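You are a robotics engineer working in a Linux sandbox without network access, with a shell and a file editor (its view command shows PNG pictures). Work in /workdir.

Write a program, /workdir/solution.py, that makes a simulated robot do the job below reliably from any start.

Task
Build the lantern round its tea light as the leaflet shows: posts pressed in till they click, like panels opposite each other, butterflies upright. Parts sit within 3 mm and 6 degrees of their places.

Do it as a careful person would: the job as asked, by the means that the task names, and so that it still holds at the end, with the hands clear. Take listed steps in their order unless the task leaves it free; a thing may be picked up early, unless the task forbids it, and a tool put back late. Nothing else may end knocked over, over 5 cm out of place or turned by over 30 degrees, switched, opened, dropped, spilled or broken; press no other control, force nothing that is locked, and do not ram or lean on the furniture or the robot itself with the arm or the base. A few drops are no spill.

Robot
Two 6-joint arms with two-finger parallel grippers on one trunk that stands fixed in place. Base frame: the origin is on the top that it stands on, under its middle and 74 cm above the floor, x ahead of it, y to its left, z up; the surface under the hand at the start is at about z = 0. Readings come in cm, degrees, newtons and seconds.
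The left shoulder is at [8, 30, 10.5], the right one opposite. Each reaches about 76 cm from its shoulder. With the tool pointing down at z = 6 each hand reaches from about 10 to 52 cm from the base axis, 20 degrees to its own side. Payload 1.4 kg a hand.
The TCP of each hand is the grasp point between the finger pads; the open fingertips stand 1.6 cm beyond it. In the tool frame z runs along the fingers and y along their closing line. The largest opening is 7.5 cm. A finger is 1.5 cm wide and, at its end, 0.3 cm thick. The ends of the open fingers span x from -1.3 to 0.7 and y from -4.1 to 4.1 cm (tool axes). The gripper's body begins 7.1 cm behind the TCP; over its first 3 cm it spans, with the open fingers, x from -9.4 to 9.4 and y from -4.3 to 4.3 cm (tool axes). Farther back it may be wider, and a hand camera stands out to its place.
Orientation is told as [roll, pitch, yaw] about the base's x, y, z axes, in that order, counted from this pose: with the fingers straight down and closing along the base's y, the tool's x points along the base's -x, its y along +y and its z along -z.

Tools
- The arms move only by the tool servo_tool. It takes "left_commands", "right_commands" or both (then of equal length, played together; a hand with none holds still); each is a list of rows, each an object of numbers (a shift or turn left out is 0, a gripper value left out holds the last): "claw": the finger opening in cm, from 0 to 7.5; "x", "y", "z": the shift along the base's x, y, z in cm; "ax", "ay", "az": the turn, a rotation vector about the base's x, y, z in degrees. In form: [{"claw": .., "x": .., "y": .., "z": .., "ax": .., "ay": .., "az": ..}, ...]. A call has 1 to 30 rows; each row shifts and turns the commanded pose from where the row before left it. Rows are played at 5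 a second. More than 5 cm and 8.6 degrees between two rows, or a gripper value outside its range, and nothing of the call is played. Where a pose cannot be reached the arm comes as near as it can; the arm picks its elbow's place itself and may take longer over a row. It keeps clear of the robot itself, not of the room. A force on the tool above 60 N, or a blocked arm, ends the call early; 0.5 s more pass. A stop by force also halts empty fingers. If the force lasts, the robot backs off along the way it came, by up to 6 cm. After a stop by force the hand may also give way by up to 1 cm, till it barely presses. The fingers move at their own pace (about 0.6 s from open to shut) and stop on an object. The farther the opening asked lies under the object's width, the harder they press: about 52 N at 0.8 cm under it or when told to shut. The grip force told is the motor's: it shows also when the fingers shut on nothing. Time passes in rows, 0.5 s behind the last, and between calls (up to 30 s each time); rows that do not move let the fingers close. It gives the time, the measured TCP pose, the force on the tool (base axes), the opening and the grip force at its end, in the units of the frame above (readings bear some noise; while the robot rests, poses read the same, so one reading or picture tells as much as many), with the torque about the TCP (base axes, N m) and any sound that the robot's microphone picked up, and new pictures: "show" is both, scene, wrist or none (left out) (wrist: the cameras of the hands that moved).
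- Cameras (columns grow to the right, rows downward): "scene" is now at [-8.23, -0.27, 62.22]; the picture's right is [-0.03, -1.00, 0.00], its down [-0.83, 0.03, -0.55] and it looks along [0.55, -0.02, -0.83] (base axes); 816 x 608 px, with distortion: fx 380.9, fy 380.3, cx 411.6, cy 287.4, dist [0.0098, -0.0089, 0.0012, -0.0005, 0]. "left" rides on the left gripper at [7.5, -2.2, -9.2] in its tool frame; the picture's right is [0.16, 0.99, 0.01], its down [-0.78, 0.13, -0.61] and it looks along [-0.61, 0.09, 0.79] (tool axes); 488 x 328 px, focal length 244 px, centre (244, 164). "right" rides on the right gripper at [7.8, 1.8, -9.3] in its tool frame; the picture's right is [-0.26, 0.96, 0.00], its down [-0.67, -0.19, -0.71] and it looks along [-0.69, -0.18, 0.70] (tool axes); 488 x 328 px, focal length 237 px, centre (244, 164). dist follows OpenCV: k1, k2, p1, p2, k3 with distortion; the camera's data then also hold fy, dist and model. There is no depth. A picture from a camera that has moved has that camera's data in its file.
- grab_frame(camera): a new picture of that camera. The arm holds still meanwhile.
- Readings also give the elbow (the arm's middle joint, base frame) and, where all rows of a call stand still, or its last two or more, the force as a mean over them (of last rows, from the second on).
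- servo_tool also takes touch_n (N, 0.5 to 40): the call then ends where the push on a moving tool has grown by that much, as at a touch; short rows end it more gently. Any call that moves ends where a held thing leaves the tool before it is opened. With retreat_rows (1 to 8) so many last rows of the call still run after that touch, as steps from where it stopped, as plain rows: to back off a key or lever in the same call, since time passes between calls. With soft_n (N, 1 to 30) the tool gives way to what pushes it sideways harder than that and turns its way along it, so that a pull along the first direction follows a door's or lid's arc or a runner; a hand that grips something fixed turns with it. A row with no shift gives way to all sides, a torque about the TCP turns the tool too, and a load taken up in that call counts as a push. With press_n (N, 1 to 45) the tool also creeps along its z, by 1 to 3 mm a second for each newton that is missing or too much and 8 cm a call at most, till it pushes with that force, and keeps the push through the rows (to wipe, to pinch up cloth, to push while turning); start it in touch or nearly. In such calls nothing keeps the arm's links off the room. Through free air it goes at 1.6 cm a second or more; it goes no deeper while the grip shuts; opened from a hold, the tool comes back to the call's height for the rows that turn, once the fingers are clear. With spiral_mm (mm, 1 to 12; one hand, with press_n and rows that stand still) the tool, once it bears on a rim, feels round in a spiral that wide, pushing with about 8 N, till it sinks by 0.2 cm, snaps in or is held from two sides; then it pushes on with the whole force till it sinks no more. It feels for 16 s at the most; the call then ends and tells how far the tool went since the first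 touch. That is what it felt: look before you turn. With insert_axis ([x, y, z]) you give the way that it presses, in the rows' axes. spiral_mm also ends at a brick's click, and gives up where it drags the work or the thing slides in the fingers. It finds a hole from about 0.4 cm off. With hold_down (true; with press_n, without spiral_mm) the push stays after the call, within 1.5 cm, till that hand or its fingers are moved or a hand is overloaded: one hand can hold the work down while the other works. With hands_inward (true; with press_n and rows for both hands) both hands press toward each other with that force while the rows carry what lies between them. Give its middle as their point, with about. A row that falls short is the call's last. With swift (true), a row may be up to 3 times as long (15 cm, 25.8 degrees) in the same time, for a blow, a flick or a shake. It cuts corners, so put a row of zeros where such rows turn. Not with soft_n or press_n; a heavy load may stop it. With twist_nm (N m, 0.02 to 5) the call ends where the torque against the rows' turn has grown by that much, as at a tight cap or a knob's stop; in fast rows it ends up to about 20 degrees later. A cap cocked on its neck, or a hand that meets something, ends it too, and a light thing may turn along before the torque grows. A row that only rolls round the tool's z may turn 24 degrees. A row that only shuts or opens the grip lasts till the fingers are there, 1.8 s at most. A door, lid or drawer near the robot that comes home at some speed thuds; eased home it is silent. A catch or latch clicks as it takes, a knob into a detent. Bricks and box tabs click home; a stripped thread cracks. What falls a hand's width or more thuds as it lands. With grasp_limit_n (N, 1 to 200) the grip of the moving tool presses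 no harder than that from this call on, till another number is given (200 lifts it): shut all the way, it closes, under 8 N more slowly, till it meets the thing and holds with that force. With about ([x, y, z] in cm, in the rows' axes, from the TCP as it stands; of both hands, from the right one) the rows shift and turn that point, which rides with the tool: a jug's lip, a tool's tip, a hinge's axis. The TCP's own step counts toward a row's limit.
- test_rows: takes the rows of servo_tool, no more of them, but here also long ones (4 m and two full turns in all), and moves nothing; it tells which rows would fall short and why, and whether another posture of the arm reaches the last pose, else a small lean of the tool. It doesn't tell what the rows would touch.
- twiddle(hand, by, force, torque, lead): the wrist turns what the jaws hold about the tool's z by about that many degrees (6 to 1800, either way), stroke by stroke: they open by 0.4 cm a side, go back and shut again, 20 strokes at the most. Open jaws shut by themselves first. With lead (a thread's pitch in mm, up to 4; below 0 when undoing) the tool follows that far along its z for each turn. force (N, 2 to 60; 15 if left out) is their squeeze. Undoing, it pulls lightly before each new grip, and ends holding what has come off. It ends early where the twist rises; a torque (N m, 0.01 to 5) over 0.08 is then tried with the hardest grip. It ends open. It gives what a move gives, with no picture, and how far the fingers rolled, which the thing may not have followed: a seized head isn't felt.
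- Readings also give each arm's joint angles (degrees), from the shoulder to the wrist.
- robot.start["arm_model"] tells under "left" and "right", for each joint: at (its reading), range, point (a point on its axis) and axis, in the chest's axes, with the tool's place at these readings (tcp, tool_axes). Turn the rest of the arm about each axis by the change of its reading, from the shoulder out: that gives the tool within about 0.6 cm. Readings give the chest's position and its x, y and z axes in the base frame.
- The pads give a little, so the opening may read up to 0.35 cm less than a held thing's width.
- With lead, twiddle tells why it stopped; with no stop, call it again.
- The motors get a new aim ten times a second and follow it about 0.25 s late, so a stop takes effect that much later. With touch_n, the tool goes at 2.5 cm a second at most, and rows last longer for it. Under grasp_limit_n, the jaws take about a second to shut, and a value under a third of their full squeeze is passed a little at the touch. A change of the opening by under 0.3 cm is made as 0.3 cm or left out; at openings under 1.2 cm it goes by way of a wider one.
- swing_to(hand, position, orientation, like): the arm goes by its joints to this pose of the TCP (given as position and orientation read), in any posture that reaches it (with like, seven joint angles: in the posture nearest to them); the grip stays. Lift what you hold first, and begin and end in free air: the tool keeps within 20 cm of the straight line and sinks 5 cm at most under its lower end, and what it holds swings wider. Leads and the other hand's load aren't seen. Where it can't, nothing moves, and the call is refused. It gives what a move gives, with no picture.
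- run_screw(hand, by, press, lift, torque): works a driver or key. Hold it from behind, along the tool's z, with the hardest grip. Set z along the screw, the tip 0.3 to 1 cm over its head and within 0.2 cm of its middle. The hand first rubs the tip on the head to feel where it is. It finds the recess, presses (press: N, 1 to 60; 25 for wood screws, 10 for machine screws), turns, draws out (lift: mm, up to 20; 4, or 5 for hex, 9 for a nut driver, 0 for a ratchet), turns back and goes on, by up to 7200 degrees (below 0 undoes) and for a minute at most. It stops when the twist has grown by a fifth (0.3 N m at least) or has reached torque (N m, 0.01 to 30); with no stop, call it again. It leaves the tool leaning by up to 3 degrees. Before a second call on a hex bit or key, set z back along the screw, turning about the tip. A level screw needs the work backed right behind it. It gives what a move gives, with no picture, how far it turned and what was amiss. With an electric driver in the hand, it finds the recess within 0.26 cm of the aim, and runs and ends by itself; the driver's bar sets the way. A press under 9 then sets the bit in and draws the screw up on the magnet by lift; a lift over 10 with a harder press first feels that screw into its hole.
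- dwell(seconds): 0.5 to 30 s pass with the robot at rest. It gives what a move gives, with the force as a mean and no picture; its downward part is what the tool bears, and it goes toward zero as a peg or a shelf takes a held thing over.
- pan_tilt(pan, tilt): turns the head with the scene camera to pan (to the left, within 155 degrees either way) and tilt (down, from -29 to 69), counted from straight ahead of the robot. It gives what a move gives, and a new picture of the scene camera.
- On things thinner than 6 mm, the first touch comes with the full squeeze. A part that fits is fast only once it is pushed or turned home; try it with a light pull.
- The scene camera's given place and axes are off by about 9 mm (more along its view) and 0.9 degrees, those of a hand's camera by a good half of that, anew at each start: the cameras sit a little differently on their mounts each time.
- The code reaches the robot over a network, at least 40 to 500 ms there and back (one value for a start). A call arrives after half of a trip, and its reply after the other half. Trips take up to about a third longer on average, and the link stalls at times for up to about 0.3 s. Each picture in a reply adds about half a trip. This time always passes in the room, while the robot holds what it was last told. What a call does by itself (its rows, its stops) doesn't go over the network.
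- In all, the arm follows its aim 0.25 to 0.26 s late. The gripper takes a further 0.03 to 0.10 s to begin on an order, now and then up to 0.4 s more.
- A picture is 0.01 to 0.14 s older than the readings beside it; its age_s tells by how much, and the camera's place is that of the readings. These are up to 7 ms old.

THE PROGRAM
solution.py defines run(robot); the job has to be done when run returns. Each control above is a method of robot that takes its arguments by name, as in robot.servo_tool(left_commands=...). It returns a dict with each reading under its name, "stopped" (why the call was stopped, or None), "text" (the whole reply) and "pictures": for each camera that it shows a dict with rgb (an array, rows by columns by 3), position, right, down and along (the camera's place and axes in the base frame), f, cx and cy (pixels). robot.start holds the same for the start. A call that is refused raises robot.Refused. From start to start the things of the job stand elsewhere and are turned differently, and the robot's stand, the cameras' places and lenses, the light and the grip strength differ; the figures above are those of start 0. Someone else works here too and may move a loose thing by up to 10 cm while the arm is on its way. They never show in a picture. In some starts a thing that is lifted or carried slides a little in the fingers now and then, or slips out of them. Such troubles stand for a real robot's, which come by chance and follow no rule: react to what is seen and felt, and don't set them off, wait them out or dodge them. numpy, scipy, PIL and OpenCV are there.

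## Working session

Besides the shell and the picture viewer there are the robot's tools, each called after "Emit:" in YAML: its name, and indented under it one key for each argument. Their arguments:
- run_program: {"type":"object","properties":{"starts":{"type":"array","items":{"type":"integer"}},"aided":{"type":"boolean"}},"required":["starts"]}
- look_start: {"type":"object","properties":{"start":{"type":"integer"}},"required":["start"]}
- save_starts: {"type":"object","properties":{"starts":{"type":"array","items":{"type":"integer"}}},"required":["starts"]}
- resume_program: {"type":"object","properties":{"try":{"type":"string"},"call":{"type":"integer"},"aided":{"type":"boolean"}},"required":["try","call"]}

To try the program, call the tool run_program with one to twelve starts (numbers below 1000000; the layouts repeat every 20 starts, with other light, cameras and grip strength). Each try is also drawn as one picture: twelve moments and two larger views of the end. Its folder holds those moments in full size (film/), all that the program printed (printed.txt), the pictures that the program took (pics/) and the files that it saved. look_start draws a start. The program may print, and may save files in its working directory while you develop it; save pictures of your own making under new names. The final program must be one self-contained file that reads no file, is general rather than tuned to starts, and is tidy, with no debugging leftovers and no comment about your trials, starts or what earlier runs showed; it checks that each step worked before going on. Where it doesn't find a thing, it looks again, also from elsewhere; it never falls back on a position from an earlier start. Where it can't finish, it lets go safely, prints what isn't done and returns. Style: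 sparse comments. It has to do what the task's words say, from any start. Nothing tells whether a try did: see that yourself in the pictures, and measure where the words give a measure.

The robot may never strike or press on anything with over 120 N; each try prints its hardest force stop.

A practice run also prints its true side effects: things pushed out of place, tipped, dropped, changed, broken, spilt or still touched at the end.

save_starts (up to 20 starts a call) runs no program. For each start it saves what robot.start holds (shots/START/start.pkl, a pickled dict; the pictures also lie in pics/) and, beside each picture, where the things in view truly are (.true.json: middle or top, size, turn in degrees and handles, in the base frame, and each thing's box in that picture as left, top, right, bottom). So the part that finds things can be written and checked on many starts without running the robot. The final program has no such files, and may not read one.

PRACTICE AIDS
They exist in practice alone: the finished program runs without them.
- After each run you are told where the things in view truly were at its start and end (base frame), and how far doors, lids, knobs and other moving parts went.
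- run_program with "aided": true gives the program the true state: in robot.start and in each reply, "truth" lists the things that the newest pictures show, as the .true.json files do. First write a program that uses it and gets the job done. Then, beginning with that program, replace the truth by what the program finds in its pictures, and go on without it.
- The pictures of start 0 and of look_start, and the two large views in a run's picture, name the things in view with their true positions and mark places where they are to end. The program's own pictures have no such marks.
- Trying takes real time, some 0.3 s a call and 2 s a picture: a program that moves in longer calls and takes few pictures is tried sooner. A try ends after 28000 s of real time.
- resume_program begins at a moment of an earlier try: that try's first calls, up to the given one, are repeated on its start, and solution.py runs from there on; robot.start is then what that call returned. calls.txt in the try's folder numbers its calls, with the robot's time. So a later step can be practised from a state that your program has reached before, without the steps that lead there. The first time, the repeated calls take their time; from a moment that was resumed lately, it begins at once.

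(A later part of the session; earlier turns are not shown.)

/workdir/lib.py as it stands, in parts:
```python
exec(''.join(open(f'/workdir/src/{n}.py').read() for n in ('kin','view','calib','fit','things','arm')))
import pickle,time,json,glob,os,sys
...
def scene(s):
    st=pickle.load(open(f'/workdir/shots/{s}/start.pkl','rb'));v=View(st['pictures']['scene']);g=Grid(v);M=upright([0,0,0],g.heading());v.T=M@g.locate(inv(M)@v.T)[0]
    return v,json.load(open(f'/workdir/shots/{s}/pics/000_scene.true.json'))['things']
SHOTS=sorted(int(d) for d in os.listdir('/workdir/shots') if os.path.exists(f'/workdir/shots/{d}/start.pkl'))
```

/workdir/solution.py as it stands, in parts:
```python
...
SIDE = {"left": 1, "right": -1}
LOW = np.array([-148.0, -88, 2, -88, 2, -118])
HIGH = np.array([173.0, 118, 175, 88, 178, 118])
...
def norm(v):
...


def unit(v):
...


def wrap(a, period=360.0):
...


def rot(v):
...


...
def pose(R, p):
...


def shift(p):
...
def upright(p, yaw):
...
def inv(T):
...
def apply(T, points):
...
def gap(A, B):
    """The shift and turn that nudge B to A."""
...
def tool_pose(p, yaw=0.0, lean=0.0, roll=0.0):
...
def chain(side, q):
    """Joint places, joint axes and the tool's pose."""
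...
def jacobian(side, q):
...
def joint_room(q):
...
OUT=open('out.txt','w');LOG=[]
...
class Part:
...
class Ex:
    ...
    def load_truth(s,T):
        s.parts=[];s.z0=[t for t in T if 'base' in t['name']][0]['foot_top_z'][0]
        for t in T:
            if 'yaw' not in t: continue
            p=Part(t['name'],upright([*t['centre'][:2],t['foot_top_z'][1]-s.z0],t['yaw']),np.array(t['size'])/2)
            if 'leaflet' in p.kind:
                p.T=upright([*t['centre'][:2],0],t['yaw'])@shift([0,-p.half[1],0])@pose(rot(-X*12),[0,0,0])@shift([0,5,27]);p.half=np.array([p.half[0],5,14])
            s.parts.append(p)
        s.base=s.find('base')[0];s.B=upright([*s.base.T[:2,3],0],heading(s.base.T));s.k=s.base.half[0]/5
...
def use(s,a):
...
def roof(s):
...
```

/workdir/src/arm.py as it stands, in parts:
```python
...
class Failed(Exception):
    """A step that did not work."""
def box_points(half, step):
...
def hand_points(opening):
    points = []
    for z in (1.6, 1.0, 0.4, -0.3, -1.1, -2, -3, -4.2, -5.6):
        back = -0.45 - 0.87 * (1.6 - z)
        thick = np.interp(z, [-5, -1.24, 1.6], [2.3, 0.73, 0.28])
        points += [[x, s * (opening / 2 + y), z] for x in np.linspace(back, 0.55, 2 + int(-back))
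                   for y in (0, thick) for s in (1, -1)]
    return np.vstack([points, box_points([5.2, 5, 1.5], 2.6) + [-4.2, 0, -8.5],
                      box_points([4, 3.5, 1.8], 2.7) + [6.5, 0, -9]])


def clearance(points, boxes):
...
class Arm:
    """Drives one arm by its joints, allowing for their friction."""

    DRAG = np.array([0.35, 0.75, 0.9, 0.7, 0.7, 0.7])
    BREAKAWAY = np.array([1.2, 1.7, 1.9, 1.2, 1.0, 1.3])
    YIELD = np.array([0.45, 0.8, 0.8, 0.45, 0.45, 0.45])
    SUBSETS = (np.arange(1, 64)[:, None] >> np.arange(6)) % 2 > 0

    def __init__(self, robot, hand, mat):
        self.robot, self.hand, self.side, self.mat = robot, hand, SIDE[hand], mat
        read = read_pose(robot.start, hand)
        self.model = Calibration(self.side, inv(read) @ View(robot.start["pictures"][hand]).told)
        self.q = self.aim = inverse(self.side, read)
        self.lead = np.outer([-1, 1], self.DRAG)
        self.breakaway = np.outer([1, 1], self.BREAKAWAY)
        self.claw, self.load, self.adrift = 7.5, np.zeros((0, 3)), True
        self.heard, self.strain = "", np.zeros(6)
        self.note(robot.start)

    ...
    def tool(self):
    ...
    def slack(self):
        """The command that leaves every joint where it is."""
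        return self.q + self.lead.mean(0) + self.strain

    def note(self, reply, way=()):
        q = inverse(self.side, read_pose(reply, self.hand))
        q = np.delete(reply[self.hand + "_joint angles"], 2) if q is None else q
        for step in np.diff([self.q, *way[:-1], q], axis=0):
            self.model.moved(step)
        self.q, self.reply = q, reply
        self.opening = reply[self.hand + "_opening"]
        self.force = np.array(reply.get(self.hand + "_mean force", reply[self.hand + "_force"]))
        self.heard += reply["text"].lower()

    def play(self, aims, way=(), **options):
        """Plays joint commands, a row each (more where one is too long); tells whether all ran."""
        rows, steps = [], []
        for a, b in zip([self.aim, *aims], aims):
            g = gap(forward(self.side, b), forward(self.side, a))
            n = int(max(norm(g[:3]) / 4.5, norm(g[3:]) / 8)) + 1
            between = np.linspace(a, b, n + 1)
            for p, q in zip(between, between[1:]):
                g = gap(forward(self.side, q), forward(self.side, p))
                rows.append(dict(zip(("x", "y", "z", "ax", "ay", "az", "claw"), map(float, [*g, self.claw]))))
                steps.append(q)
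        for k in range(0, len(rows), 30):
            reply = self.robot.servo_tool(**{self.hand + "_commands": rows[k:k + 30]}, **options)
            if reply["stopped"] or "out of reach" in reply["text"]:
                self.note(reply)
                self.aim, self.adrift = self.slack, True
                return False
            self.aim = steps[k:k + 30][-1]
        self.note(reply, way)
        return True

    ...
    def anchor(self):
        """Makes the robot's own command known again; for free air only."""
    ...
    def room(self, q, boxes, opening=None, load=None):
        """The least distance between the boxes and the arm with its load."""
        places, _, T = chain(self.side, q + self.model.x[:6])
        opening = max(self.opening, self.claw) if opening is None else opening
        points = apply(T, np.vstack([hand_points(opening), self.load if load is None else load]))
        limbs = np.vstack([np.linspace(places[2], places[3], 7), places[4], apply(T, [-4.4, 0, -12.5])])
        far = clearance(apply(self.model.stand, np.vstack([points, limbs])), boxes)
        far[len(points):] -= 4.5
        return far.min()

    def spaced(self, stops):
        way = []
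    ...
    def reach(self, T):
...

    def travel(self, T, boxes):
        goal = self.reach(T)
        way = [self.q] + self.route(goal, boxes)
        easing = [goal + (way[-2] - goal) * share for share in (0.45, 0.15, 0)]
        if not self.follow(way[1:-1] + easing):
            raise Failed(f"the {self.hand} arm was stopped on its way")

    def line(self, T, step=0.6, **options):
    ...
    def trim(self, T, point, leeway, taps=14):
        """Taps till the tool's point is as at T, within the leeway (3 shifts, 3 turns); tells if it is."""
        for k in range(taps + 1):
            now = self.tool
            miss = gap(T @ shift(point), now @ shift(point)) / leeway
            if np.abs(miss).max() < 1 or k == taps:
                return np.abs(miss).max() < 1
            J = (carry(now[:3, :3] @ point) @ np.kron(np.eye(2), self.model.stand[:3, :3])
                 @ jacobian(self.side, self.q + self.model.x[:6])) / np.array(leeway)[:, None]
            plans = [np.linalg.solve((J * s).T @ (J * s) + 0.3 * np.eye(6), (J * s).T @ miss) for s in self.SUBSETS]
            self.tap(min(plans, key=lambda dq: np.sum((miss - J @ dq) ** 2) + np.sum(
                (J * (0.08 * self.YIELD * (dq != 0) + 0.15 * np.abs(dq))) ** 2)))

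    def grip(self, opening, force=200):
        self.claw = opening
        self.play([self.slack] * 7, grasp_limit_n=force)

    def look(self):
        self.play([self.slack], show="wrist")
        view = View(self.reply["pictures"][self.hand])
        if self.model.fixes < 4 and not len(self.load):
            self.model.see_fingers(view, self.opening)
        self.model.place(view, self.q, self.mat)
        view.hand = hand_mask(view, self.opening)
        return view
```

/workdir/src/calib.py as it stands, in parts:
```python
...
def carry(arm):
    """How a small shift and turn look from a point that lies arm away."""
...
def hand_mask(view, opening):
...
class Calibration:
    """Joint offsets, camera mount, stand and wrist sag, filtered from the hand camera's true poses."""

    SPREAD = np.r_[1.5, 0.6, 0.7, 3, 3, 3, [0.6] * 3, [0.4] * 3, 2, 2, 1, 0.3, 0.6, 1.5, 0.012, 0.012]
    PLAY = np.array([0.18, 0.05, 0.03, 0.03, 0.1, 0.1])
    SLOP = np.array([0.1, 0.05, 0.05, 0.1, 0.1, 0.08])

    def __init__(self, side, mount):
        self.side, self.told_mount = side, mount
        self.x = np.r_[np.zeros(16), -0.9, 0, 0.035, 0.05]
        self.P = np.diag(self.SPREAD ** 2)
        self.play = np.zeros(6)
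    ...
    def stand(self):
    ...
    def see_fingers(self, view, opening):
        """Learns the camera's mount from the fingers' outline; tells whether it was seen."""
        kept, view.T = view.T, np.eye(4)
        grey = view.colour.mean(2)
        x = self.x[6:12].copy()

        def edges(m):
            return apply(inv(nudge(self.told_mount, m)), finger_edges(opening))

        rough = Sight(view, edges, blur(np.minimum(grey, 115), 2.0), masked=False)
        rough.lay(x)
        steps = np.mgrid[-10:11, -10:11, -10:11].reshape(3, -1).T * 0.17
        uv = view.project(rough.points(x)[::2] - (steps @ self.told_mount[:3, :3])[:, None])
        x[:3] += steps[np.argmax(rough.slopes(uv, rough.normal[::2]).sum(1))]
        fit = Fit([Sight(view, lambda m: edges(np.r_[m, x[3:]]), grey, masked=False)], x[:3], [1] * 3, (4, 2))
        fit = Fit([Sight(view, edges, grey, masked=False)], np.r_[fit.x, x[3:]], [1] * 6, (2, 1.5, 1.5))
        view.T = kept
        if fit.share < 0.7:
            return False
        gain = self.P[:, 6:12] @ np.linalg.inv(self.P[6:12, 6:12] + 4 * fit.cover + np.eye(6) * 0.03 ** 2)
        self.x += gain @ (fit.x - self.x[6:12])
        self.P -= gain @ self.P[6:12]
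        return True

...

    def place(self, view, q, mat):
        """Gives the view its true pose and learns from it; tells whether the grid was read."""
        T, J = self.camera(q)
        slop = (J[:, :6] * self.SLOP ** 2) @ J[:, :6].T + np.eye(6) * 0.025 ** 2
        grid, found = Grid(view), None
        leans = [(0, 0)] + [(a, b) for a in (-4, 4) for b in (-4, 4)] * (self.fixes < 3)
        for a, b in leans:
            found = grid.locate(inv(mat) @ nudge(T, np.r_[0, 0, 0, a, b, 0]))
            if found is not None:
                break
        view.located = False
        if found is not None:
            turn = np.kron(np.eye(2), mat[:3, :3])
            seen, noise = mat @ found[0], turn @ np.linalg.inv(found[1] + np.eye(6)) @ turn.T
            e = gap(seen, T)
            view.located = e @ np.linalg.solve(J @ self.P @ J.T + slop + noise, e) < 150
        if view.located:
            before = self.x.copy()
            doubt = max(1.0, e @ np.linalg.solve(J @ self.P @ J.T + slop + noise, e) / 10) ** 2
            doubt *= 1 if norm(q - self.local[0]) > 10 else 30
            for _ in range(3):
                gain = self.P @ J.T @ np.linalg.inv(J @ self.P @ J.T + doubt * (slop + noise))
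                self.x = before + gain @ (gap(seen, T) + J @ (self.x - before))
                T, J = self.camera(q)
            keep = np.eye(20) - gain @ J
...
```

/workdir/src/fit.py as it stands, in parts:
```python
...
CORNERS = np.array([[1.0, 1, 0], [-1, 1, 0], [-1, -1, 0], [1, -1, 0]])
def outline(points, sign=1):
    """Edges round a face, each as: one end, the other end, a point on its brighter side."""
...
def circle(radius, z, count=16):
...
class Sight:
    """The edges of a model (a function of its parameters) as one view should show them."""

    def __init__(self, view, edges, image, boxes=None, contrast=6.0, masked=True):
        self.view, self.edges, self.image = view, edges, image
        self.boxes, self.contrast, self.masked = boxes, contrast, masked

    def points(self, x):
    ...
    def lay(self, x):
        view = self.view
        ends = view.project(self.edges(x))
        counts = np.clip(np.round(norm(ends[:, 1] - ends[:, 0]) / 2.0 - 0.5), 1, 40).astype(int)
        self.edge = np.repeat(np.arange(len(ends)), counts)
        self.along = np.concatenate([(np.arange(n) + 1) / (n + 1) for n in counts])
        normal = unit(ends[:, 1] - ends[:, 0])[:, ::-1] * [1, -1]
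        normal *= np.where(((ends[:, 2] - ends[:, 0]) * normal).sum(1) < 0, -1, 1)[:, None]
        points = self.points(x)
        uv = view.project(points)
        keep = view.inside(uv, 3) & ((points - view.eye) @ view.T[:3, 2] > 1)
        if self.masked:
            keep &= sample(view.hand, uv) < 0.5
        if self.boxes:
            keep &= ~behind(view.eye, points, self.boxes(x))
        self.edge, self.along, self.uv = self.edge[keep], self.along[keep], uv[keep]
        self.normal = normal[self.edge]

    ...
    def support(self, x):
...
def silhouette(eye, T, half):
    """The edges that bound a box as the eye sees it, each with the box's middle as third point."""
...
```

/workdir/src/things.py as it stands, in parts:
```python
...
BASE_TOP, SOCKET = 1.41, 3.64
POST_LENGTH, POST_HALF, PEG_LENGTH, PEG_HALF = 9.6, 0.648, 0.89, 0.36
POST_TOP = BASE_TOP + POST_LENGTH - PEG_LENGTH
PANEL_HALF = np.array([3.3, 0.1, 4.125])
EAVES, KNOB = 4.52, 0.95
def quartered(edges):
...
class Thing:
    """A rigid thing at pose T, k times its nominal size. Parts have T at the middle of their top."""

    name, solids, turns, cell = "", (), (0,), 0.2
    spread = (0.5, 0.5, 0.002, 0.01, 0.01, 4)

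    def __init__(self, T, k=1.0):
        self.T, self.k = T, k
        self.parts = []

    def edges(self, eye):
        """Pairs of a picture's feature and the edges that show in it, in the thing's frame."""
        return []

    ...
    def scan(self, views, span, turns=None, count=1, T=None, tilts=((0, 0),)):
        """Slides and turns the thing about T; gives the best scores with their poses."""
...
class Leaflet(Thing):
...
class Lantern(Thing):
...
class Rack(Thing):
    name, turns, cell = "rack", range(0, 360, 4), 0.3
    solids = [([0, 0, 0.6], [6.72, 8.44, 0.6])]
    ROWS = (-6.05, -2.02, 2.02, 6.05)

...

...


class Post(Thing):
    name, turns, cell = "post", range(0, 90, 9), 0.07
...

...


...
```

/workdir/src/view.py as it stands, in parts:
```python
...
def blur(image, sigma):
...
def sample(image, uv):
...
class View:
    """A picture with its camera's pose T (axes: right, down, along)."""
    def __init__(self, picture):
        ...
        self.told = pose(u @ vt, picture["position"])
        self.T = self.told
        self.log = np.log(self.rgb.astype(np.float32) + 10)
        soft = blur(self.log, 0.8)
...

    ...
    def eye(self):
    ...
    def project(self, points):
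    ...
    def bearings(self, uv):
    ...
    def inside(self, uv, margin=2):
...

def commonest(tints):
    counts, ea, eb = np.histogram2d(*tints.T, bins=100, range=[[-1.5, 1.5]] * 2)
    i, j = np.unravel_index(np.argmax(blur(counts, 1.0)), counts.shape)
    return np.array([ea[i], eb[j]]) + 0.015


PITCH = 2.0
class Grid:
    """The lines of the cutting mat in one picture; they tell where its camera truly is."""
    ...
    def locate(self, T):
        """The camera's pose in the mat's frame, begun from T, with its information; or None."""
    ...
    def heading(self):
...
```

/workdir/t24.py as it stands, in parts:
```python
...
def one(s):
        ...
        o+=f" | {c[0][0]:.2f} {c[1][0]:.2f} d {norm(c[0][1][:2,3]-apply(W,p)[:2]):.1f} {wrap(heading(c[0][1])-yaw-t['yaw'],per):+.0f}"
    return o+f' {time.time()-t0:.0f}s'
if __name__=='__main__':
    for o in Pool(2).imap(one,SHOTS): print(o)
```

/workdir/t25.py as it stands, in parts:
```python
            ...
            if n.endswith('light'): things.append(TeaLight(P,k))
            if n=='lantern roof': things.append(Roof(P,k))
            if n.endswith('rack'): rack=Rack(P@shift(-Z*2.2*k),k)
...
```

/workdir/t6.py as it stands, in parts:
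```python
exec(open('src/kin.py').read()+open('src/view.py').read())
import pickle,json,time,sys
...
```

```bash
cd /workdir && cp -r src src_v1 && python3 - <<'EOF'
import re
def sub(path,*pairs):
    s=open(path).read()
    for a,b in pairs:
        assert s.count(a)==1,(path,a,s.count(a))
        s=s.replace(a,b)
    open(path,'w').write(s)
open('ed.py','w').write('''def sub(path,*pairs):
    path='/workdir/src/'+path+'.py';s=open(path).read()
    for a,b in pairs:
        assert s.count(a)==1,(path,a,s.count(a))
        s=s.replace(a,b)
    open(path,'w').write(s)
''')
sub('src/fit.py',
 ("contrast=6.0, masked=True):","contrast=6.0):"),
 ("self.boxes, self.contrast, self.masked = boxes, contrast, masked","self.boxes, self.contrast = boxes, contrast"),
 ("""        keep = view.inside(uv, 3) & ((points - view.eye) @ view.T[:3, 2] > 1)
        if self.masked:
            keep &= sample(view.hand, uv) < 0.5
""","        keep = view.shows(points)\n"))
sub('src/view.py',
 ("        self.T = self.told\n","        self.T = self.tool = self.told\n"),
 ("\n\ndef commonest",'''
    def shows(self, points):
        uv = self.project(points)
        clear = (sample(self.hand, uv) < 0.5) | (apply(inv(self.tool), points)[..., 0] > 0.6)
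        return clear & self.inside(uv, 3) & ((points - self.eye) @ self.T[:3, 2] > 1)


def commonest'''))
s=open('src/calib.py').read().replace(", masked=False","");open('src/calib.py','w').write(s)
sub('src/calib.py',
 ("[0.4] * 3, 2, 2, 1,","[0.4] * 3, 2.5, 2.5, 1,"),
 ("def place(self, view, q, mat):","def place(self, view, q, mat, landmark=None):"),
 ("""            e = gap(seen, T)
            view.located = e @ np.linalg.solve(J @ self.P @ J.T + slop + noise, e) < 150
""","""            view.T, view.tool = seen, seen @ inv(self.mount)
            cells = landmark(view) if landmark else np.zeros(3)
            if cells is not None:
                seen = shift(cells) @ seen
                e = gap(seen, T)
                view.located = e @ np.linalg.solve(J @ self.P @ J.T + slop + noise, e) < 150
"""))
sub('src/arm.py',
 ("""box_points([5.2, 5, 1.5], 2.6) + [-4.2, 0, -8.5],
                      box_points([4, 3.5, 1.8], 2.7) + [6.5, 0, -9]])""","""box_points([9.4, 4.3, 0], 1.5) - Z * 7.1,
                      box_points([10.2, 5, 1.2], 3.5) + [0.8, 0, -11.3]])"""),
 ("""        far = clearance(apply(self.model.stand, np.vstack([points, limbs])), boxes)
        far[len(points):] -= 4.5
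        return far.min()
""","""        far = clearance(apply(self.model.stand, np.vstack([points, limbs])), boxes)
        far[len(points):] -= 4.5
        trunk = np.vstack([np.linspace(places[1], places[2], 8)[:-1], places[0] - Z * 3, places[0] - Z * 8])
        return min(far.min(), norm(points[:, None] - trunk).min() - 5)
"""),
 ("""    def look(self):
""","""    def look(self, landmark=None):
"""),
 ("""        self.model.place(view, self.q, self.mat)
        view.hand = hand_mask(view, self.opening)
""","""        view.T, view.tool = self.model.mount, np.eye(4)
        view.hand = hand_mask(view, self.opening)
        self.model.place(view, self.q, self.mat, landmark)
        trace_view(self, view)
"""),
 ("""        self.model = Calibration(self.side, inv(read) @ View(robot.start["pictures"][hand]).told)
""","""        self.lens = View(robot.grab_frame(camera=hand)["pictures"][hand])
        self.model = Calibration(self.side, inv(read) @ self.lens.told)
"""),
 ("""    def travel(self, T, boxes):
""","""    def travel(self, T, boxes):
        if self.adrift:
            self.anchor()
"""),
 (" + self.strain\n","\n"),('self.heard, self.strain = "", np.zeros(6)','self.heard = ""'),
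 ("""                self.note(reply)
                self.aim,""","""                trace("STOP", reply["text"])
                self.note(reply)
                self.aim,"""),
 ("""            J = (carry(now[:3, :3] @ point) @ np.kron(np.eye(2), self.model.stand[:3, :3])
                 @ jacobian(self.side, self.q + self.model.x[:6])) / np.array(leeway)[:, None]
""","""            J = self.rates(point) / np.array(leeway)[:, None]
"""),
 ("""            now = self.tool
            miss = gap(T @ shift(point), now @ shift(point)) / leeway""","""            miss = gap(T @ shift(point), self.tool @ shift(point)) / leeway"""),
 ("""    def note(self""",'''    def rates(self, point):
        """How a point of the tool moves and turns with each joint."""
        return (carry(self.tool[:3, :3] @ point) @ np.kron(np.eye(2), self.model.stand[:3, :3])
                @ jacobian(self.side, self.q + self.model.x[:6]))

    def frames(self, points, margin):
        """Whether points given in the tool's frame fall within the hand camera's picture."""
        self.lens.T = self.model.mount
        return self.lens.inside(self.lens.project(points), margin).all()

    def note(self'''),
 ("""    def grip(self""",'''    def nod(self, angles):
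        """Moves the shoulder alone, so that friction holds the other joints exactly where they are."""
        rest = self.slack
        return self.play([rest + np.eye(6)[1] * angle for angle in angles])

    def bear(self, q, point, force):
        """Aims so far beyond q that the tool's point pushes straight down with that force."""
        torque = -np.degrees(self.rates(point)[2]) / 100 * force
        aim = q + self.lead.mean(0) + np.degrees(torque / self.STIFFNESS)
        aim = np.clip(aim, LOW + 0.3, HIGH - 0.3)
        done = self.play([*np.linspace(self.aim, aim, 4)[1:], aim, aim])
        trace_push(self, force)
        return done

    def relax(self):
        self.play(list(np.linspace(self.aim, self.slack, 4)[1:]))

    def grip(self'''),
 ("    SUBSETS =","    STIFFNESS = np.array([80.0, 80, 80, 10, 10, 10])\n    SUBSETS ="))
s=open('src/things.py').read()
s=s[:s.index('class Post(Thing)')]+'''class Part(Thing):
    """A thing to be built in; T is at the middle of its top.

    It meets its seat's mouth at rise above the seat, is dipped in by dip, and is in once it has sunk by bite.
    """

    height = width = opening = rise = dip = bite = 0.0
    squeeze, lift, likeness = 200, 2.5, (0, 90, 180, 270)
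    tilts, reaches = ((0, 0),), (4, 3, 2, 1.5, 1.5)
    leeway = (0.04, 0.04, 0.1, 0.4, 0.4, 0.4)
    slides = (0.1, 0.04, 0.15, 0.4, 2, 0.5)

    @property
    def foot(self):
        return shift(-Z * self.height * self.k)

    def held(self):
        """The model by which the hand's camera sees it between the fingers."""
        return self

    def spot(self, view, span, hiding):
        """Finds the part near where it is thought to be; tells whether it did."""
        start = upright(self.T[:3, 3], heading(self.T))
        score, T = self.scan([view], span, T=start, tilts=self.tilts)[0]
        fit = self.fit([view], T, hiding, reaches=self.reaches)
        trace("spot", self.name, score, fit.share, fit.count, gap(fit.T, self.T))
        if fit.share < 0.6 or fit.count < 15:
            return False
        self.T = min((fit.T @ upright([0, 0, 0], yaw) for yaw in self.likeness), key=lambda T: norm(gap(T, self.T)))
        return True


def pinch(at, lean, pad=(-0.25, 0, 0.5)):
    return tool_pose(at, 0, lean) @ shift(np.negative(pad))


class Post(Part):
    name, turns, cell = "post", range(0, 90, 9), 0.07
    solids = [([0, 0, -POST_LENGTH / 2], [POST_HALF, POST_HALF, POST_LENGTH / 2])]
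    height, width, opening, rise, dip, bite, lift = POST_LENGTH, 1.28, 2.8, PEG_LENGTH, 0.45, 0.25, 3.0
    spread, reaches = (0.3, 0.3, 0.002, 0.01, 0.01, 6), (2.5, 2, 1.5, 1.5)
    leeway = (0.035, 0.035, 0.1, 0.6, 0.6, 0.8)
    TOP = quartered([[[0.64, 0.27, 0], [0.64, 0.64, 0], [0.3, 0.3, 0]], [[0.27, 0.64, 0], [0.64, 0.64, 0], [0.3, 0.3, 0]],
                     [[0.3, 0.27, 0], [0.64, 0.27, 0], [0.6, 0.6, 0]], [[0.27, 0.3, 0], [0.27, 0.64, 0], [0.6, 0.6, 0]],
                     [[0.3, -0.27, 0], [0.3, 0.27, 0], [0, 0, 0]]])

    def edges(self, eye):
        return [("blue", self.TOP)]

    def held(self):
        return HeldPost(self.T, self.k)

    def grips(self):
        return [(abs(lean - 15) / 15 + (3 - depth) / 1.5, pinch(-Z * depth, lean))
                for lean in (5, 15, 22, 30, 38) for depth in (3, 2.2)]


class HeldPost(Post):
    def edges(self, eye):
        o, p, end, neck = POST_HALF, PEG_HALF, -POST_LENGTH, PEG_LENGTH - POST_LENGTH
        near = [1 if eye[0] > 0 else -1, 1 if eye[1] > 0 else -1, 1]
        back = [-o, o, neck] if abs(eye[1]) > 1.5 * o else [o, o, neck + 2]
        lines = [(back, [o, o, neck], Y), ([o, o, neck], [o, p, neck], -Z), ([p, p, end + 0.4], [p, p, end], Y),
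                 ([p, p, end], [p, -p, end], -Z), ([p, -p, end], [p, -p, end + 0.4], -Y),
                 ([o, -0.26, neck], [o, -o, neck], -Z), ([o, -o, neck], [o, -o, neck + 1.5], -Y)]
        top = [[[x, 0.3 * y, 0], [x, o * y, 0], [0, 0, 0]] for x in (o, -o) for y in (1, -1)]
        return [("pale", np.array([[a, b, a + 0.1 * out] for a, b, out in lines]) * near), ("colour", np.array(top))]


class Panel(Part):
    turns, cell, likeness = range(-8, 9, 2), 0.1, (0, 180)
    solids = [(-Z * PANEL_HALF, PANEL_HALF)]
    height, width, opening, rise, dip, bite = 2 * PANEL_HALF[2], 0.2, 1.6, POST_TOP - BASE_TOP, 0.7, 0.5
    spread = (0.3, 0.3, 0.002, 3, 0.01, 3)

    def __init__(self, T, k, colour):
        super().__init__(T, k)
        self.colour, self.name = colour, colour + " panel"

    def edges(self, eye):
        return [(self.colour, silhouette(eye, shift(-Z * PANEL_HALF), PANEL_HALF))]

    def grips(self):
        return [(abs(lean - 10) / 10 + abs(depth - 3) / 3 + abs(along) / 2, pinch([along, 0, -depth], lean))
                for lean in (10, 16, 22, 29, 36, 44) for depth in (2.2, 3.2, 4.4) for along in (-1.2, 0, 1)]


class TeaLight(Part):
    name, likeness = "tea light", range(0, 360, 20)
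    solids = [([0, 0, -0.75], [1.5, 1.5, 0.75])]
    height, width, opening, rise, dip, bite, squeeze = 1.5, 3.6, 5.2, 0.5, 0.4, 0.22, 8
    spread, leeway = (0.5, 0.5, 0.6, 0.01, 0.01, 0.01), (0.05, 0.05, 0.12, 1, 1, 5)
    slides = (0.1, 0.04, 0.1, 0.4, 2, 0.01)

    def edges(self, eye):
        return [("blue", outline(circle(1.79, 0, 20)))]

    def marks(self, eye):
        rim = super().marks(eye)[0][1]
        return [("blue", rim), ("grey", rim), ("pale", rim * [[0.4], [1.05]])]

    def held(self):
        return ShadedTeaLight(self.T, self.k)

    def grips(self):
        return [(abs(lean - 3) / 8, pinch(-Z * 0.9 * self.k, lean, (0, 0, 1.6))) for lean in (-10, 3, 12, 22, 30)]


class ShadedTeaLight(TeaLight):
    def edges(self, eye):
        return [("colour", outline(circle(1.79, 0, 20)))]


class Roof(Part):
    name, turns = "roof", range(0, 90, 6)
    solids = [([0, 0, -4.93], [4.71, 4.71, 0.42]), ([0, 0, -4], [3.1, 3.1, 0.55]), ([0, 0, -2.9], [1.44, 1.44, 0.53]),
              ([0, 0, -1.1], [0.95, 0.95, 1.1])]
    height, width, opening, rise, dip, bite = 5.36, 1.85, 3.8, 0.74, 0.55, 0.33
    spread, reaches = (0.5, 0.5, 0.7, 4, 4, 4), (7, 5, 4, 3, 2, 1.5)
    tilts = [(a, b) for a in range(-10, 11, 5) for b in range(-10, 11, 5) if a * a + b * b < 150]
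    leeway, slides = (0.04, 0.04, 0.12, 0.5, 0.5, 0.5), (0.2, 0.1, 0.2, 2, 3, 2)
    SLOPE = unit([3.265, 0, -2.15])
    DOTS = np.array([[2.59, y, 1.396 - EAVES] for y in (-1.15, 0, 1.15)])

'''+s[s.index("    def edges(self, eye):\n        eaves, top"):].rstrip()+'''

    def grips(self):
        return [(abs(lean - 10) / 10, pinch(-Z * KNOB * self.k, lean, (-0.25, 0, 0.7))) for lean in (-8, 2, 10, 18, 27, 36)]


'''
s=s.replace('k times its nominal size. Parts have T at the middle of their top.','k times its nominal size.').replace("solids = [([0, 0, 0.6], [6.72, 8.44, 0.6])]","solids = [([0, 0, 0.6], [6.72, 8.44, 0.6]), ([-2.32, 0, 1.7], [3.9, 6.7, 0.5])]")
open('src/things.py','w').write(s)
EOF
cat > src/job.py <<'EOF'
# ---------------------------------------------------------------- knowing the bench

MIDDLE = np.array([28.0, 0, 0])
FIXTURES = [(shift([25, 0, -5]), np.array([100, 100, 5])), (shift([-3, 0, 30]), np.array([7, 5.5, 36]))]


class Bench:
    """Where the things are, and the ways to look at them."""

    def __init__(self, robot):
        self.robot, self.busy = robot, None
        self.things = []
        view = View(robot.grab_frame(camera="scene")["pictures"]["scene"])
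        for pan, tilt in ((0, 56), (12, 62), (-12, 50), (0, 66)):
            grid = Grid(view)
            self.mat = upright([0, 0, 0], grid.heading())
            found = grid.locate(inv(self.mat) @ view.T)
            if found:
                break
            view = View(robot.pan_tilt(pan=pan, tilt=tilt)["pictures"]["scene"])
        else:
            raise Failed("the cutting mat is not to be seen")
        self.head = self.mat @ found[0]
        self.arms = [Arm(robot, hand, self.mat) for hand in SIDE]

    def overview(self):
        view = View(self.robot.grab_frame(camera="scene")["pictures"]["scene"])
        view.T = self.head
        trace_view(None, view)
        return view

    def boxes(self, but=None, margin=0.0):
        things = [thing for whole in self.things if whole is not but for thing in (whole, *whole.parts)]
        return [box for thing in things if thing is not but for box in thing.boxes(margin)]

    def obstacles(self, arm, but=None):
        other = (shift([6, -30 * arm.side, 20]), np.array([6, 6, 20]))
        return self.boxes(but) + FIXTURES[:1] + [(arm.model.stand @ T, half) for T, half in (FIXTURES[1], other)]

    def park(self, arm):
        T = arm.model.stand @ tool_pose([26, 44 * arm.side, 17], 30 * arm.side, 12)
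        if norm(gap(T, arm.tool)[:3]) > 3:
            arm.travel(T, self.obstacles(arm))

    def engage(self, arm):
        """Clears the other arm out of the way, and calibrates this one on first use."""
        if arm is not self.busy:
            self.park(self.arms[arm is self.arms[0]])
            self.busy = arm
        for turn in (0, 55, -55, 20, -25, 40, -40, 0):
            if arm.model.fixes >= 4:
                return
            self.vantage(arm, apply(self.lantern.T, Z * BASE_TOP), 27, turn, 15, 5)
            if not arm.look(self.landmark).located:
                self.find_lantern()
        raise Failed(f"the {arm.hand} camera does not find the base")

    def landmark(self, view):
        """By how many grid cells a view has to be shifted to agree with the base's known place."""
        start = self.lantern.scan([view], 7, [0])[0][1]
        fit = self.lantern.fit([view], start)
        off = (self.lantern.T[:3, 3] - fit.T[:3, 3]) @ self.mat[:3, :3]
        trace("landmark", off, fit.share, fit.count)
        if fit.share < 0.6 or norm(wrap(off, PITCH)) > 0.4:
            return None
        self.close_ups.append(view)
        return self.mat[:3, :3] @ (off - wrap(off, PITCH))

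    def nearest(self, point):
        return self.arms[int(point[1] < 0)]

    def vantage(self, arm, point, distance, turn=0, lean=5, room=2.5):
        """Brings the hand's camera to look down on the point."""
        out = point - [6, 30 * arm.side, 0]
        mount, boxes = arm.model.mount, self.obstacles(arm)
        ray = mount[:3, :3] @ arm.lens.bearings([arm.lens.w / 2, arm.lens.h / 4.5])
        ways = [(abs(a) / 25 + abs(b) / 10 + abs(c) / 3, a, b, c) for a in (0, 25, -25, 50, -50, 80, -80)
                for b in (0, 10, -10, 20, 30) for c in (0, 3, -3, 7, 12)]
        for _, a, b, c in sorted(ways):
            T = tool_pose(point, np.degrees(np.arctan2(out[1], out[0])) + turn + a, lean + b)
            T = T @ shift(-mount[:3, 3] - ray * (distance + c))
            q = arm.model.joints(T)
            if joint_room(q) > 3 and arm.room(q, boxes) > room:
                return arm.travel(T, boxes)
        raise Failed(f"the {arm.hand} camera cannot get a view")

    def close_up(self, point, distance, turn=0, arm=None):
        arm = arm or self.nearest(point)
        self.engage(arm)
        self.vantage(arm, point, distance, turn)
        return arm.look()

    def outlooks(self):
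        """Views of the whole bench, from ever more places."""
        yield self.overview()
        for arm in self.arms:
            self.park(arm)
        yield self.overview()
        if not any(len(arm.load) for arm in self.arms) and any(arm.model.fixes >= 4 for arm in self.arms):
            for spot in ([20, -22, 0], [35, -24, 0], [28, -4, 0], [22, 18, 0], [36, 14, 0]):
                yield self.close_up(np.array(spot, float), 32)

    def candidates(self, thing, view, z, least):
        found = thing.scan([view], 38, count=6, T=shift(MIDDLE + Z * z))
        others = self.boxes(thing)
        trace("candidates", thing.name, [(round(float(s), 2), *T[:2, 3].round().tolist()) for s, T in found])
        return [T for score, T in found if score > least and clearance(T[None, :3, 3] * [1, 1, 0.4], others)[0] > 1.5]

    def find_lantern(self):
        for view in self.outlooks():
            for T in self.candidates(self.lantern, view, 0, 0.3):
                fit = self.lantern.fit([view], T, scaling=1e-5 if self.close_ups else 0.04)
                trace("lantern", fit.share, fit.count, fit.k)
                if fit.share > 0.72:
                    turn = wrap(heading(fit.T) - heading(self.lantern.T), 90)
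                    self.lantern.move(upright(fit.T[:3, 3], heading(self.lantern.T) + turn))
                    self.lantern.k = fit.k
                    return
        raise Failed("the base is not to be found")

    def find_rack(self):
        for view in self.outlooks():
            for T in self.candidates(self.rack, view, 0, 0.42):
                self.rack.move(T)
                return view
        raise Failed("the rack is not to be found")

    def find_loose(self, part):
        """Finds the tea light or the roof, and makes sure of it from close by."""
        for view in self.outlooks():
            for T in self.candidates(part, view, (part.height + 1) * part.k, 0.5)[:2]:
                part.T = T
                if part not in self.things:
                    self.things.append(part)
                for turn in (0, 45):
                    if part.spot(self.close_up(T[:3, 3] - Z * part.height / 2, 23, turn), 3, self.boxes(part, 0.05)):
                        return
                self.things.remove(part)
        raise Failed(f"the {part.name} is not to be found")

    def survey(self):
        self.lantern, self.close_ups = Lantern(np.eye(4)), []
        leaflet = Leaflet(shift(MIDDLE + X * 17))
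        score, leaflet.T = leaflet.scan([self.overview()], 24)[0]
        self.things = [leaflet] * bool(score > 0.42)
        self.find_lantern()
        self.things.append(self.lantern)
        k = self.lantern.k
        self.rack, self.tea_light, self.roof = Rack(np.eye(4), k), TeaLight(np.eye(4), k), Roof(np.eye(4), k)
        self.rack.stock(self.find_rack())
        self.things.append(self.rack)
        for self.roof.T in self.candidates(self.roof, self.overview(), (self.roof.height + 1) * k, 0.5)[:1]:
            self.things.append(self.roof)
        self.engage(self.arms[1])
        k = self.lantern.fit(self.close_ups[-3:], scaling=0.02).k
        trace("scale", self.lantern.k, k, [part.name for part in self.rack.parts])
        for thing in (self.lantern, self.rack, self.tea_light, self.roof, *self.rack.parts):
            thing.T[2, 3] *= k / thing.k
            thing.k = k

    def track(self, view, hiding=()):
        """Follows the lantern's small shifts; tells whether the view shows it where it was."""
        lantern = self.lantern
        start = upright(lantern.T[:3, 3] * [1, 1, 0], heading(lantern.T))
        spread = (0.3, 0.3, 0.002 if view.located else 0.1, 0.01, 0.01, 1.5)
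        fit = lantern.fit([view], start, [*self.boxes(lantern, 0.1), *hiding], spread, (5, 3, 2, 1.5, 1.5))
        if fit.share < 0.6:
            start = lantern.scan([view], 2, range(-8, 9, 2), T=start)[0][1]
            other = lantern.fit([view], start, [*self.boxes(lantern, 0.1), *hiding], spread)
            fit = max(fit, other, key=lambda f: f.share)
        trace("track", view.located, fit.share, fit.count, gap(fit.T, lantern.T)[[0, 1, 2, 5]])
        if fit.share < 0.5 or fit.count < 20:
            return False
        lantern.move(fit.T)
        return True


# ---------------------------------------------------------------- building


class Builder(Bench):
    def plan(self, part, seats):
        """The cost, arm, grip and seat that leave the most room; turns the part's frame to suit the grip."""
        best = (np.inf,)
        for arm in self.arms:
            boxes = self.obstacles(arm, part)

            def cost(T, rise):
                joints = [arm.model.joints(shift(Z * z) @ T) for z in (0, rise)]
                free = min(map(joint_room, joints))
                if free < 2.5:
                    return np.inf
                room = min(arm.room(q, boxes, part.opening) for q in joints)
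                stretch = norm(T[:2, 3] - [6, 30 * arm.side]) / 40
                return np.inf if room < 0.25 else 0.06 * max(0, 9 - free) ** 2 + 10 * max(0, 0.9 - room) ** 2 + stretch ** 2

            turns = [upright([0, 0, 0], yaw) for yaw in part.likeness]
            for effort, grip in sorted(part.grips(), key=lambda g: g[0]):
                effort += 0.7 * (arm is not self.busy)
                corners = apply(inv(grip), part.outline())
                if effort > best[0] or corners[:, 2].min() < -6.2 or not arm.frames(apply(inv(grip), part.cue), 22):
                    continue
                up = 2.5 - grip[2, 3]
                take, turn = min(((cost(part.T @ turn @ grip, up), turn) for turn in turns), key=lambda c: c[0])
                if effort + take >= best[0]:
                    continue
                put, seat = min(((cost(self.lantern.T @ seat @ turn @ grip, max(up, part.rise + 1)), seat @ turn)
                                 for seat in seats for turn in turns), key=lambda c: c[0])
                if effort + take + put < best[0]:
                    best = (effort + take + put, arm, turn, grip, seat)
        return best

    def choose(self, parts, seats):
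        for _ in range(2):
            plan, part = min(((self.plan(part, seats), part) for part in parts), key=lambda p: p[0][0])
            if len(plan) == 1:
                raise Failed(f"no arm can bring the {part.name} to its place")
            _, arm, turn, grip, seat = plan
            ready = arm.model.fixes >= 4
            self.engage(arm)
            if ready:
                break
        trace("PLAN", part.name, plan[0], arm.hand, grip[:3, 3], np.degrees(np.arcsin(grip[0, 2])))
        part.T = part.T @ turn
        return part, arm, grip, seat

    def take(self, arm, part, grip):
        """Picks the part up, once the hand's camera has seen it there."""
        arm.claw, above = part.opening, shift(Z * (2.5 - grip[2, 3]))
        for _ in range(3):
            arm.travel(above @ part.T @ grip, self.obstacles(arm))
            if not part.spot(arm.look(), 1.3, self.boxes(part, 0.05)):
                raise Failed(f"the {part.name} is no longer where it was")
            miss = gap(above @ part.T @ grip, arm.tool)
            if norm(miss[:2]) < 0.8 and norm(miss[3:]) < 5:
                break
        arm.trim(above @ part.T @ grip, Z, (0.15, 0.15, 0.6, 1, 1, 1))
        arm.line(part.T @ grip)
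        arm.look()
        arm.trim(part.T @ grip, Z, (0.06, 0.06, 0.12, 0.6, 0.6, 0.8))
        trace("at", gap(part.T @ grip, arm.tool))
        if norm(gap(part.T @ grip, arm.tool)[:3]) < 0.5:
            arm.grip(0, part.squeeze)
        if abs(arm.opening - part.width * part.k) > 0.35:
            self.let_go(arm, part)
            raise Failed(f"the fingers did not close on the {part.name}")
        self.hold, self.origin, arm.heard = inv(arm.tool) @ part.T, part.T, ""
        upward = unit(self.hold[:3, 2] * [1, 0, 1])
        self.hold = pose(np.array([np.cross(Y, upward), Y, upward]).T, self.hold[:3, 3] * [1, 0, 1])
        for group in (self.things, self.rack.parts, self.lantern.parts):
            if part in group:
                group.remove(part)
        arm.load = apply(self.hold, part.outline())
        if not arm.line(shift(Z * part.lift) @ arm.tool):
            raise Failed(f"the {part.name} did not come up")

    def let_go(self, arm, part):
        arm.relax()
        arm.grip(part.opening)
        arm.load = np.zeros((0, 3))
        top = shift(Z * max(2, part.T[2, 3] + 2.5 - arm.tool[2, 3])) @ arm.tool
        arm.line(top)

    def gauge(self, arm, part, view, search=True):
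        """Measures how the part sits between the fingers; tells whether it could."""
        part.T = view.tool @ self.hold
        model, pad = part.held(), apply(inv(self.hold), [-0.25, 0, 0.5])
        hiding = self.boxes(margin=0.05)
        fit = model.fit([view], None, hiding, part.slides, pivot=pad)
        if search and fit.share < 0.75:
            for T in model.slid(view, pad):
                fit = max(fit, model.fit([view], T, hiding, part.slides, pivot=pad), key=lambda f: f.share)
        trace("gauge", fit.share, fit.count, gap(inv(part.T) @ fit.T, np.eye(4)))
        if fit.share < 0.55 or fit.count < 15:
            return False
        part.T, self.hold = fit.T, inv(view.tool) @ fit.T
        arm.load = apply(self.hold, part.outline())
        return True

    def backdrops(self, arm, part, seat):
        """Poses from which the held part shows well: for a post, against the bare base."""
        T = self.lantern.T @ shift(Z * part.rise * part.k) @ seat @ inv(self.hold)
        if not isinstance(part, Post):
            return [shift([x, 0, 1]) @ T for x in (0, -1, 1)]
        tip, boxes, poses = (T @ self.hold @ part.foot)[:3, 3], self.obstacles(arm), []
        ray = tip + Z * 0.6 - (T @ arm.model.mount)[:3, 3]
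        posts = [box for other in self.lantern.parts for box in other.boxes()]
        for spot in apply(self.lantern.T, quartered([[3.5, 1.7, BASE_TOP], [3.5, -1.7, BASE_TOP]]) * part.k):
            move = spot + ray * 3 / ray[2] - tip - Z * 0.6
            q = arm.model.joints(shift(move) @ T)
            if joint_room(q) > 2 and arm.room(q, boxes) > 0.6:
                sight = clearance(np.linspace(spot, spot - ray, 30), posts).min()
                poses.append((norm(move) / 10 + 4 * max(0, 1.3 - sight), shift(move) @ T))
        return [T for _, T in sorted(poses, key=lambda p: p[0])[:3]]

    def inspect(self, arm, part, seat):
        for T in self.backdrops(arm, part, seat):
            arm.travel(T, self.obstacles(arm))
            view = self.watch(arm, part)
            if self.gauge(arm, part, view):
                return
        raise Failed(f"the {part.name} is not to be seen in the fingers")

    def watch(self, arm, part):
        """Looks where the held part and the lantern are."""
        view = arm.look()
        part.T = view.tool @ self.hold
        if not self.track(view, part.boxes(0.15)):
            self.track(self.overview(), part.boxes(0.3) + arm.boxes())
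        return view

    def hover(self, arm, part, target):
        """Brings the part's foot to the target, which is given in the lantern's frame."""
        for _ in range(5):
            foot = self.hold @ part.foot
            miss = gap(self.lantern.T @ target, arm.tool @ foot)
            if (np.abs(miss) < 1.5 * np.array(part.leeway)).all():
                break
            if norm(miss[:3]) > 0.5 or norm(miss[3:]) > 2:
                arm.line(shift(Z * 0.25) @ self.lantern.T @ target @ inv(foot))
            arm.trim(self.lantern.T @ target @ inv(foot), foot[:3, 3], part.leeway)
            view = self.watch(arm, part)
            if isinstance(part, (Panel, Roof)):
                self.gauge(arm, part, view)

    def enter(self, arm, part, seat):
        """Dips the part into the mouth of its seat, feeling round where it does not go in at once."""
        mouth = shift(Z * part.rise * part.k) @ seat @ part.foot

        def depth():
            return (self.lantern.T @ mouth - arm.tool @ self.hold @ part.foot)[2, 3]

        for k in range(14):
            if k % 3 == 0:
                self.inspect(arm, part, seat)
            rate = arm.rates((self.hold @ part.foot)[:3, 3])[:3, 1]
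            feel = rot(Z * 137.5 * k)[0] * 0.05 * np.sqrt(max(0, k - 1))
            self.hover(arm, part, shift(0.25 * rate / rate[2] @ self.lantern.T[:3, :3] + feel) @ mouth)
            trace("HOVER", 10 * gap(inv(self.lantern.T @ mouth) @ arm.tool @ self.hold @ part.foot, np.eye(4)))
            for extra in (1.3, 1.8):
                if depth() < part.bite + 0.05:
                    angle = (part.dip - depth()) / -rate[2] + extra
                    arm.nod([*np.linspace(1.2, angle, 4), angle, angle])
            view = self.watch(arm, part)
            if isinstance(part, (Panel, Roof)):
                self.gauge(arm, part, view, False)
            trace("DIP", part.name, k, 10 * gap(inv(self.lantern.T @ mouth) @ arm.tool @ self.hold @ part.foot, np.eye(4)), arm.force)
            if depth() > part.bite and (isinstance(part, Post) or self.lower(arm, part, seat)):
                return
            arm.relax()
            arm.line(shift(Z * (depth() + 0.6)) @ arm.tool)
        raise Failed(f"the {part.name} does not go in")

    def lower(self, arm, part, seat):
        """Slides the part down to its seat in stages; tells whether it got there."""
        def left():
            return (arm.tool @ self.hold - self.lantern.T @ seat)[2, 3]

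        for height in np.linspace(left(), -0.35, int(left() / 1.6) + 2)[1:]:
            arm.line(shift(Z * height) @ self.lantern.T @ seat @ inv(self.hold))
            trace("lower", height, left(), arm.force)
            if left() > max(height, -0.2) + 0.6:
                return False
        return True

    def click(self, arm, point, travel):
        """Pushes ever harder till the post is heard to snap in, or the fingers slip."""
        q, level = arm.reach(shift(-Z * travel) @ arm.tool), apply(arm.tool, point)[2] - travel
        for force in range(6, 55, 6):
            if "snap" in arm.heard or "click" in arm.heard or apply(arm.tool, point)[2] < level - 0.4 - 0.02 * force:
                break
            arm.bear(q, point, force)
        arm.relax()
        return "snap" in arm.heard or "click" in arm.heard

    def push_down(self, arm, part, seat):
        """Presses a standing post home with the shut fingertips."""
        top, tip, boxes = part.T[:3, 3], np.array([0.45, 0, 1.6]), self.obstacles(arm, part)
        poses = [pinch([0, 0, 0], lean, tip) for lean in (4, 10, 18, 26, 34)]
        out = top - [6, 30 * arm.side, 0]
        for T in (upright(top + Z * 0.3, np.degrees(np.arctan2(out[1], out[0]))) @ T for T in poses):
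            if joint_room(arm.model.joints(shift(Z * 1.5) @ T)) > 4 and arm.room(arm.model.joints(T), boxes, 0) > 0.5:
                arm.grip(0)
                arm.travel(shift(Z * 1.2) @ T, self.obstacles(arm))
                for _ in range(2):
                    arm.look()
                    arm.trim(T, tip, (0.05, 0.05, 0.12, 2, 2, 3))
                arm.nod([1.2, 1.8, 2.3, 2.3])
                clicked = self.click(arm, tip, apply(arm.tool, tip)[2] - seat[2, 3])
                arm.line(shift(Z * 1.5) @ T)
                return clicked
        return False

    def seated(self, arm, part, seat):
        """Measures the part against its place, from up to three sides."""
        for turn in (None, 0, 50, -50):
            place = self.lantern.T @ seat
            view = arm.look() if turn is None else self.close_up(place[:3, 3] - Z * 2, 24, turn, arm)
            self.track(view)
            place = self.lantern.T @ seat
            model = part.held() if isinstance(part, TeaLight) else part
            fit = model.fit([view], place, self.boxes(part, 0.05), part.play)
            off = gap(inv(place) @ fit.T, np.eye(4))
            trace("SEATED", part.name, turn, fit.share, fit.count, off)
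            if fit.share > 0.6 and fit.count >= 15 and norm(off[:3]) < 0.28 and norm(off[3:]) < 4:
                return True
        return False

    def source(self, name):
        """The parts of that name that are still to be built in, as they stand now."""
        for part in (self.tea_light, self.roof):
            if part.name == name:
                self.find_loose(part)
                return [part]
        for turn in (0, 40, -40):
            if turn:
                self.find_rack()
            parts = [part for part in self.rack.parts if part.name == name]
            if parts:
                view = self.close_up(np.mean([part.T[:3, 3] for part in parts], 0), 21, turn, self.arms[0])
                parts = [part for part in parts if part.spot(view, 1.3, self.boxes(part, 0.05))]
            if parts:
                return parts
        raise Failed(f"no {name} is to be found")

    def build_in(self, name, seats):
        """Builds one part in; gives the seat that it took."""
        part, arm, grip, seat = self.choose(self.source(name), seats)
        self.take(arm, part, grip)
        self.enter(arm, part, seat)
        clicked = not isinstance(part, Post) or self.click(
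            arm, (self.hold @ part.foot)[:3, 3], (arm.tool @ self.hold)[2, 3] - seat[2, 3])
        part.T = self.lantern.T @ seat
        self.lantern.parts.append(part)
        self.let_go(arm, part)
        if not clicked and not self.push_down(arm, part, seat):
            raise Failed("the post did not click")
        if not self.seated(arm, part, seat):
            raise Failed(f"the {name} is not in its place")
        return seat

    def build(self, done):
        self.survey()
        k = self.lantern.k
        sockets = [shift((corner * SOCKET + Z * POST_TOP) * k) for corner in CORNERS]
        sides = [upright([0, 0, 0], yaw) @ shift(np.array([0, SOCKET, BASE_TOP + Panel.height]) * k)
                 for yaw in (0, 180, 90, 270)]
        steps = [("tea light", [shift(Z * (BASE_TOP + TeaLight.height) * k)]), ("post", sockets),
                 ("teal panel", sides[:2]), ("purple panel", sides[2:]),
                 ("roof", [shift(Z * (POST_TOP - Roof.rise + Roof.height) * k)])]
        for name, seats in steps:
            while seats:
                taken = self.build_in(name, seats)
                seats = [seat for seat in seats if norm(seat[:3, 3] - taken[:3, 3]) > 1]
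                done.append(name)
                trace("DONE", name, self.busy.reply["t"])
        for arm in self.arms:
            self.park(arm)


def run(robot):
    done = []
    Builder(robot).build(done)
EOF
python3 - <<'EOF'
from ed import sub
sub('things',
 ('''    def held(self):
        """The model by which the hand's camera sees it between the fingers."""
        return self
''','''    def outline(self):
        return np.vstack([apply(T, box_points(half, 1.6)) for T, half in self.boxes(T=np.eye(4))])

    def held(self):
        """The model by which the hand's camera sees it between the fingers."""
        return self

    def slid(self, view, pad):
        """The likeliest poses after a slide or a swing between the pads."""
        def place(x):
            return self.T @ shift(pad) @ pose(rot(Y * x[2]), [x[0], 0, x[1]]) @ shift(-pad)

        sights = [Sight(view, lambda x, edges=edges: apply(place(x), edges * self.k), blur(getattr(view, feature), 1.3))
                  for feature, edges in self.edges(apply(inv(self.T), view.eye) / self.k)]
        for sight in sights:
            sight.lay(np.zeros(3))
        slides = np.mgrid[-0.25:0.3:0.25, -1.4:0.5:0.2, -15:16:1].reshape(3, -1).T
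        scores = [sum(sight.support(x).sum() for sight in sights) for x in slides]
        return [place(x) for x in slides[np.argsort(scores)[-3:]]]
'''),
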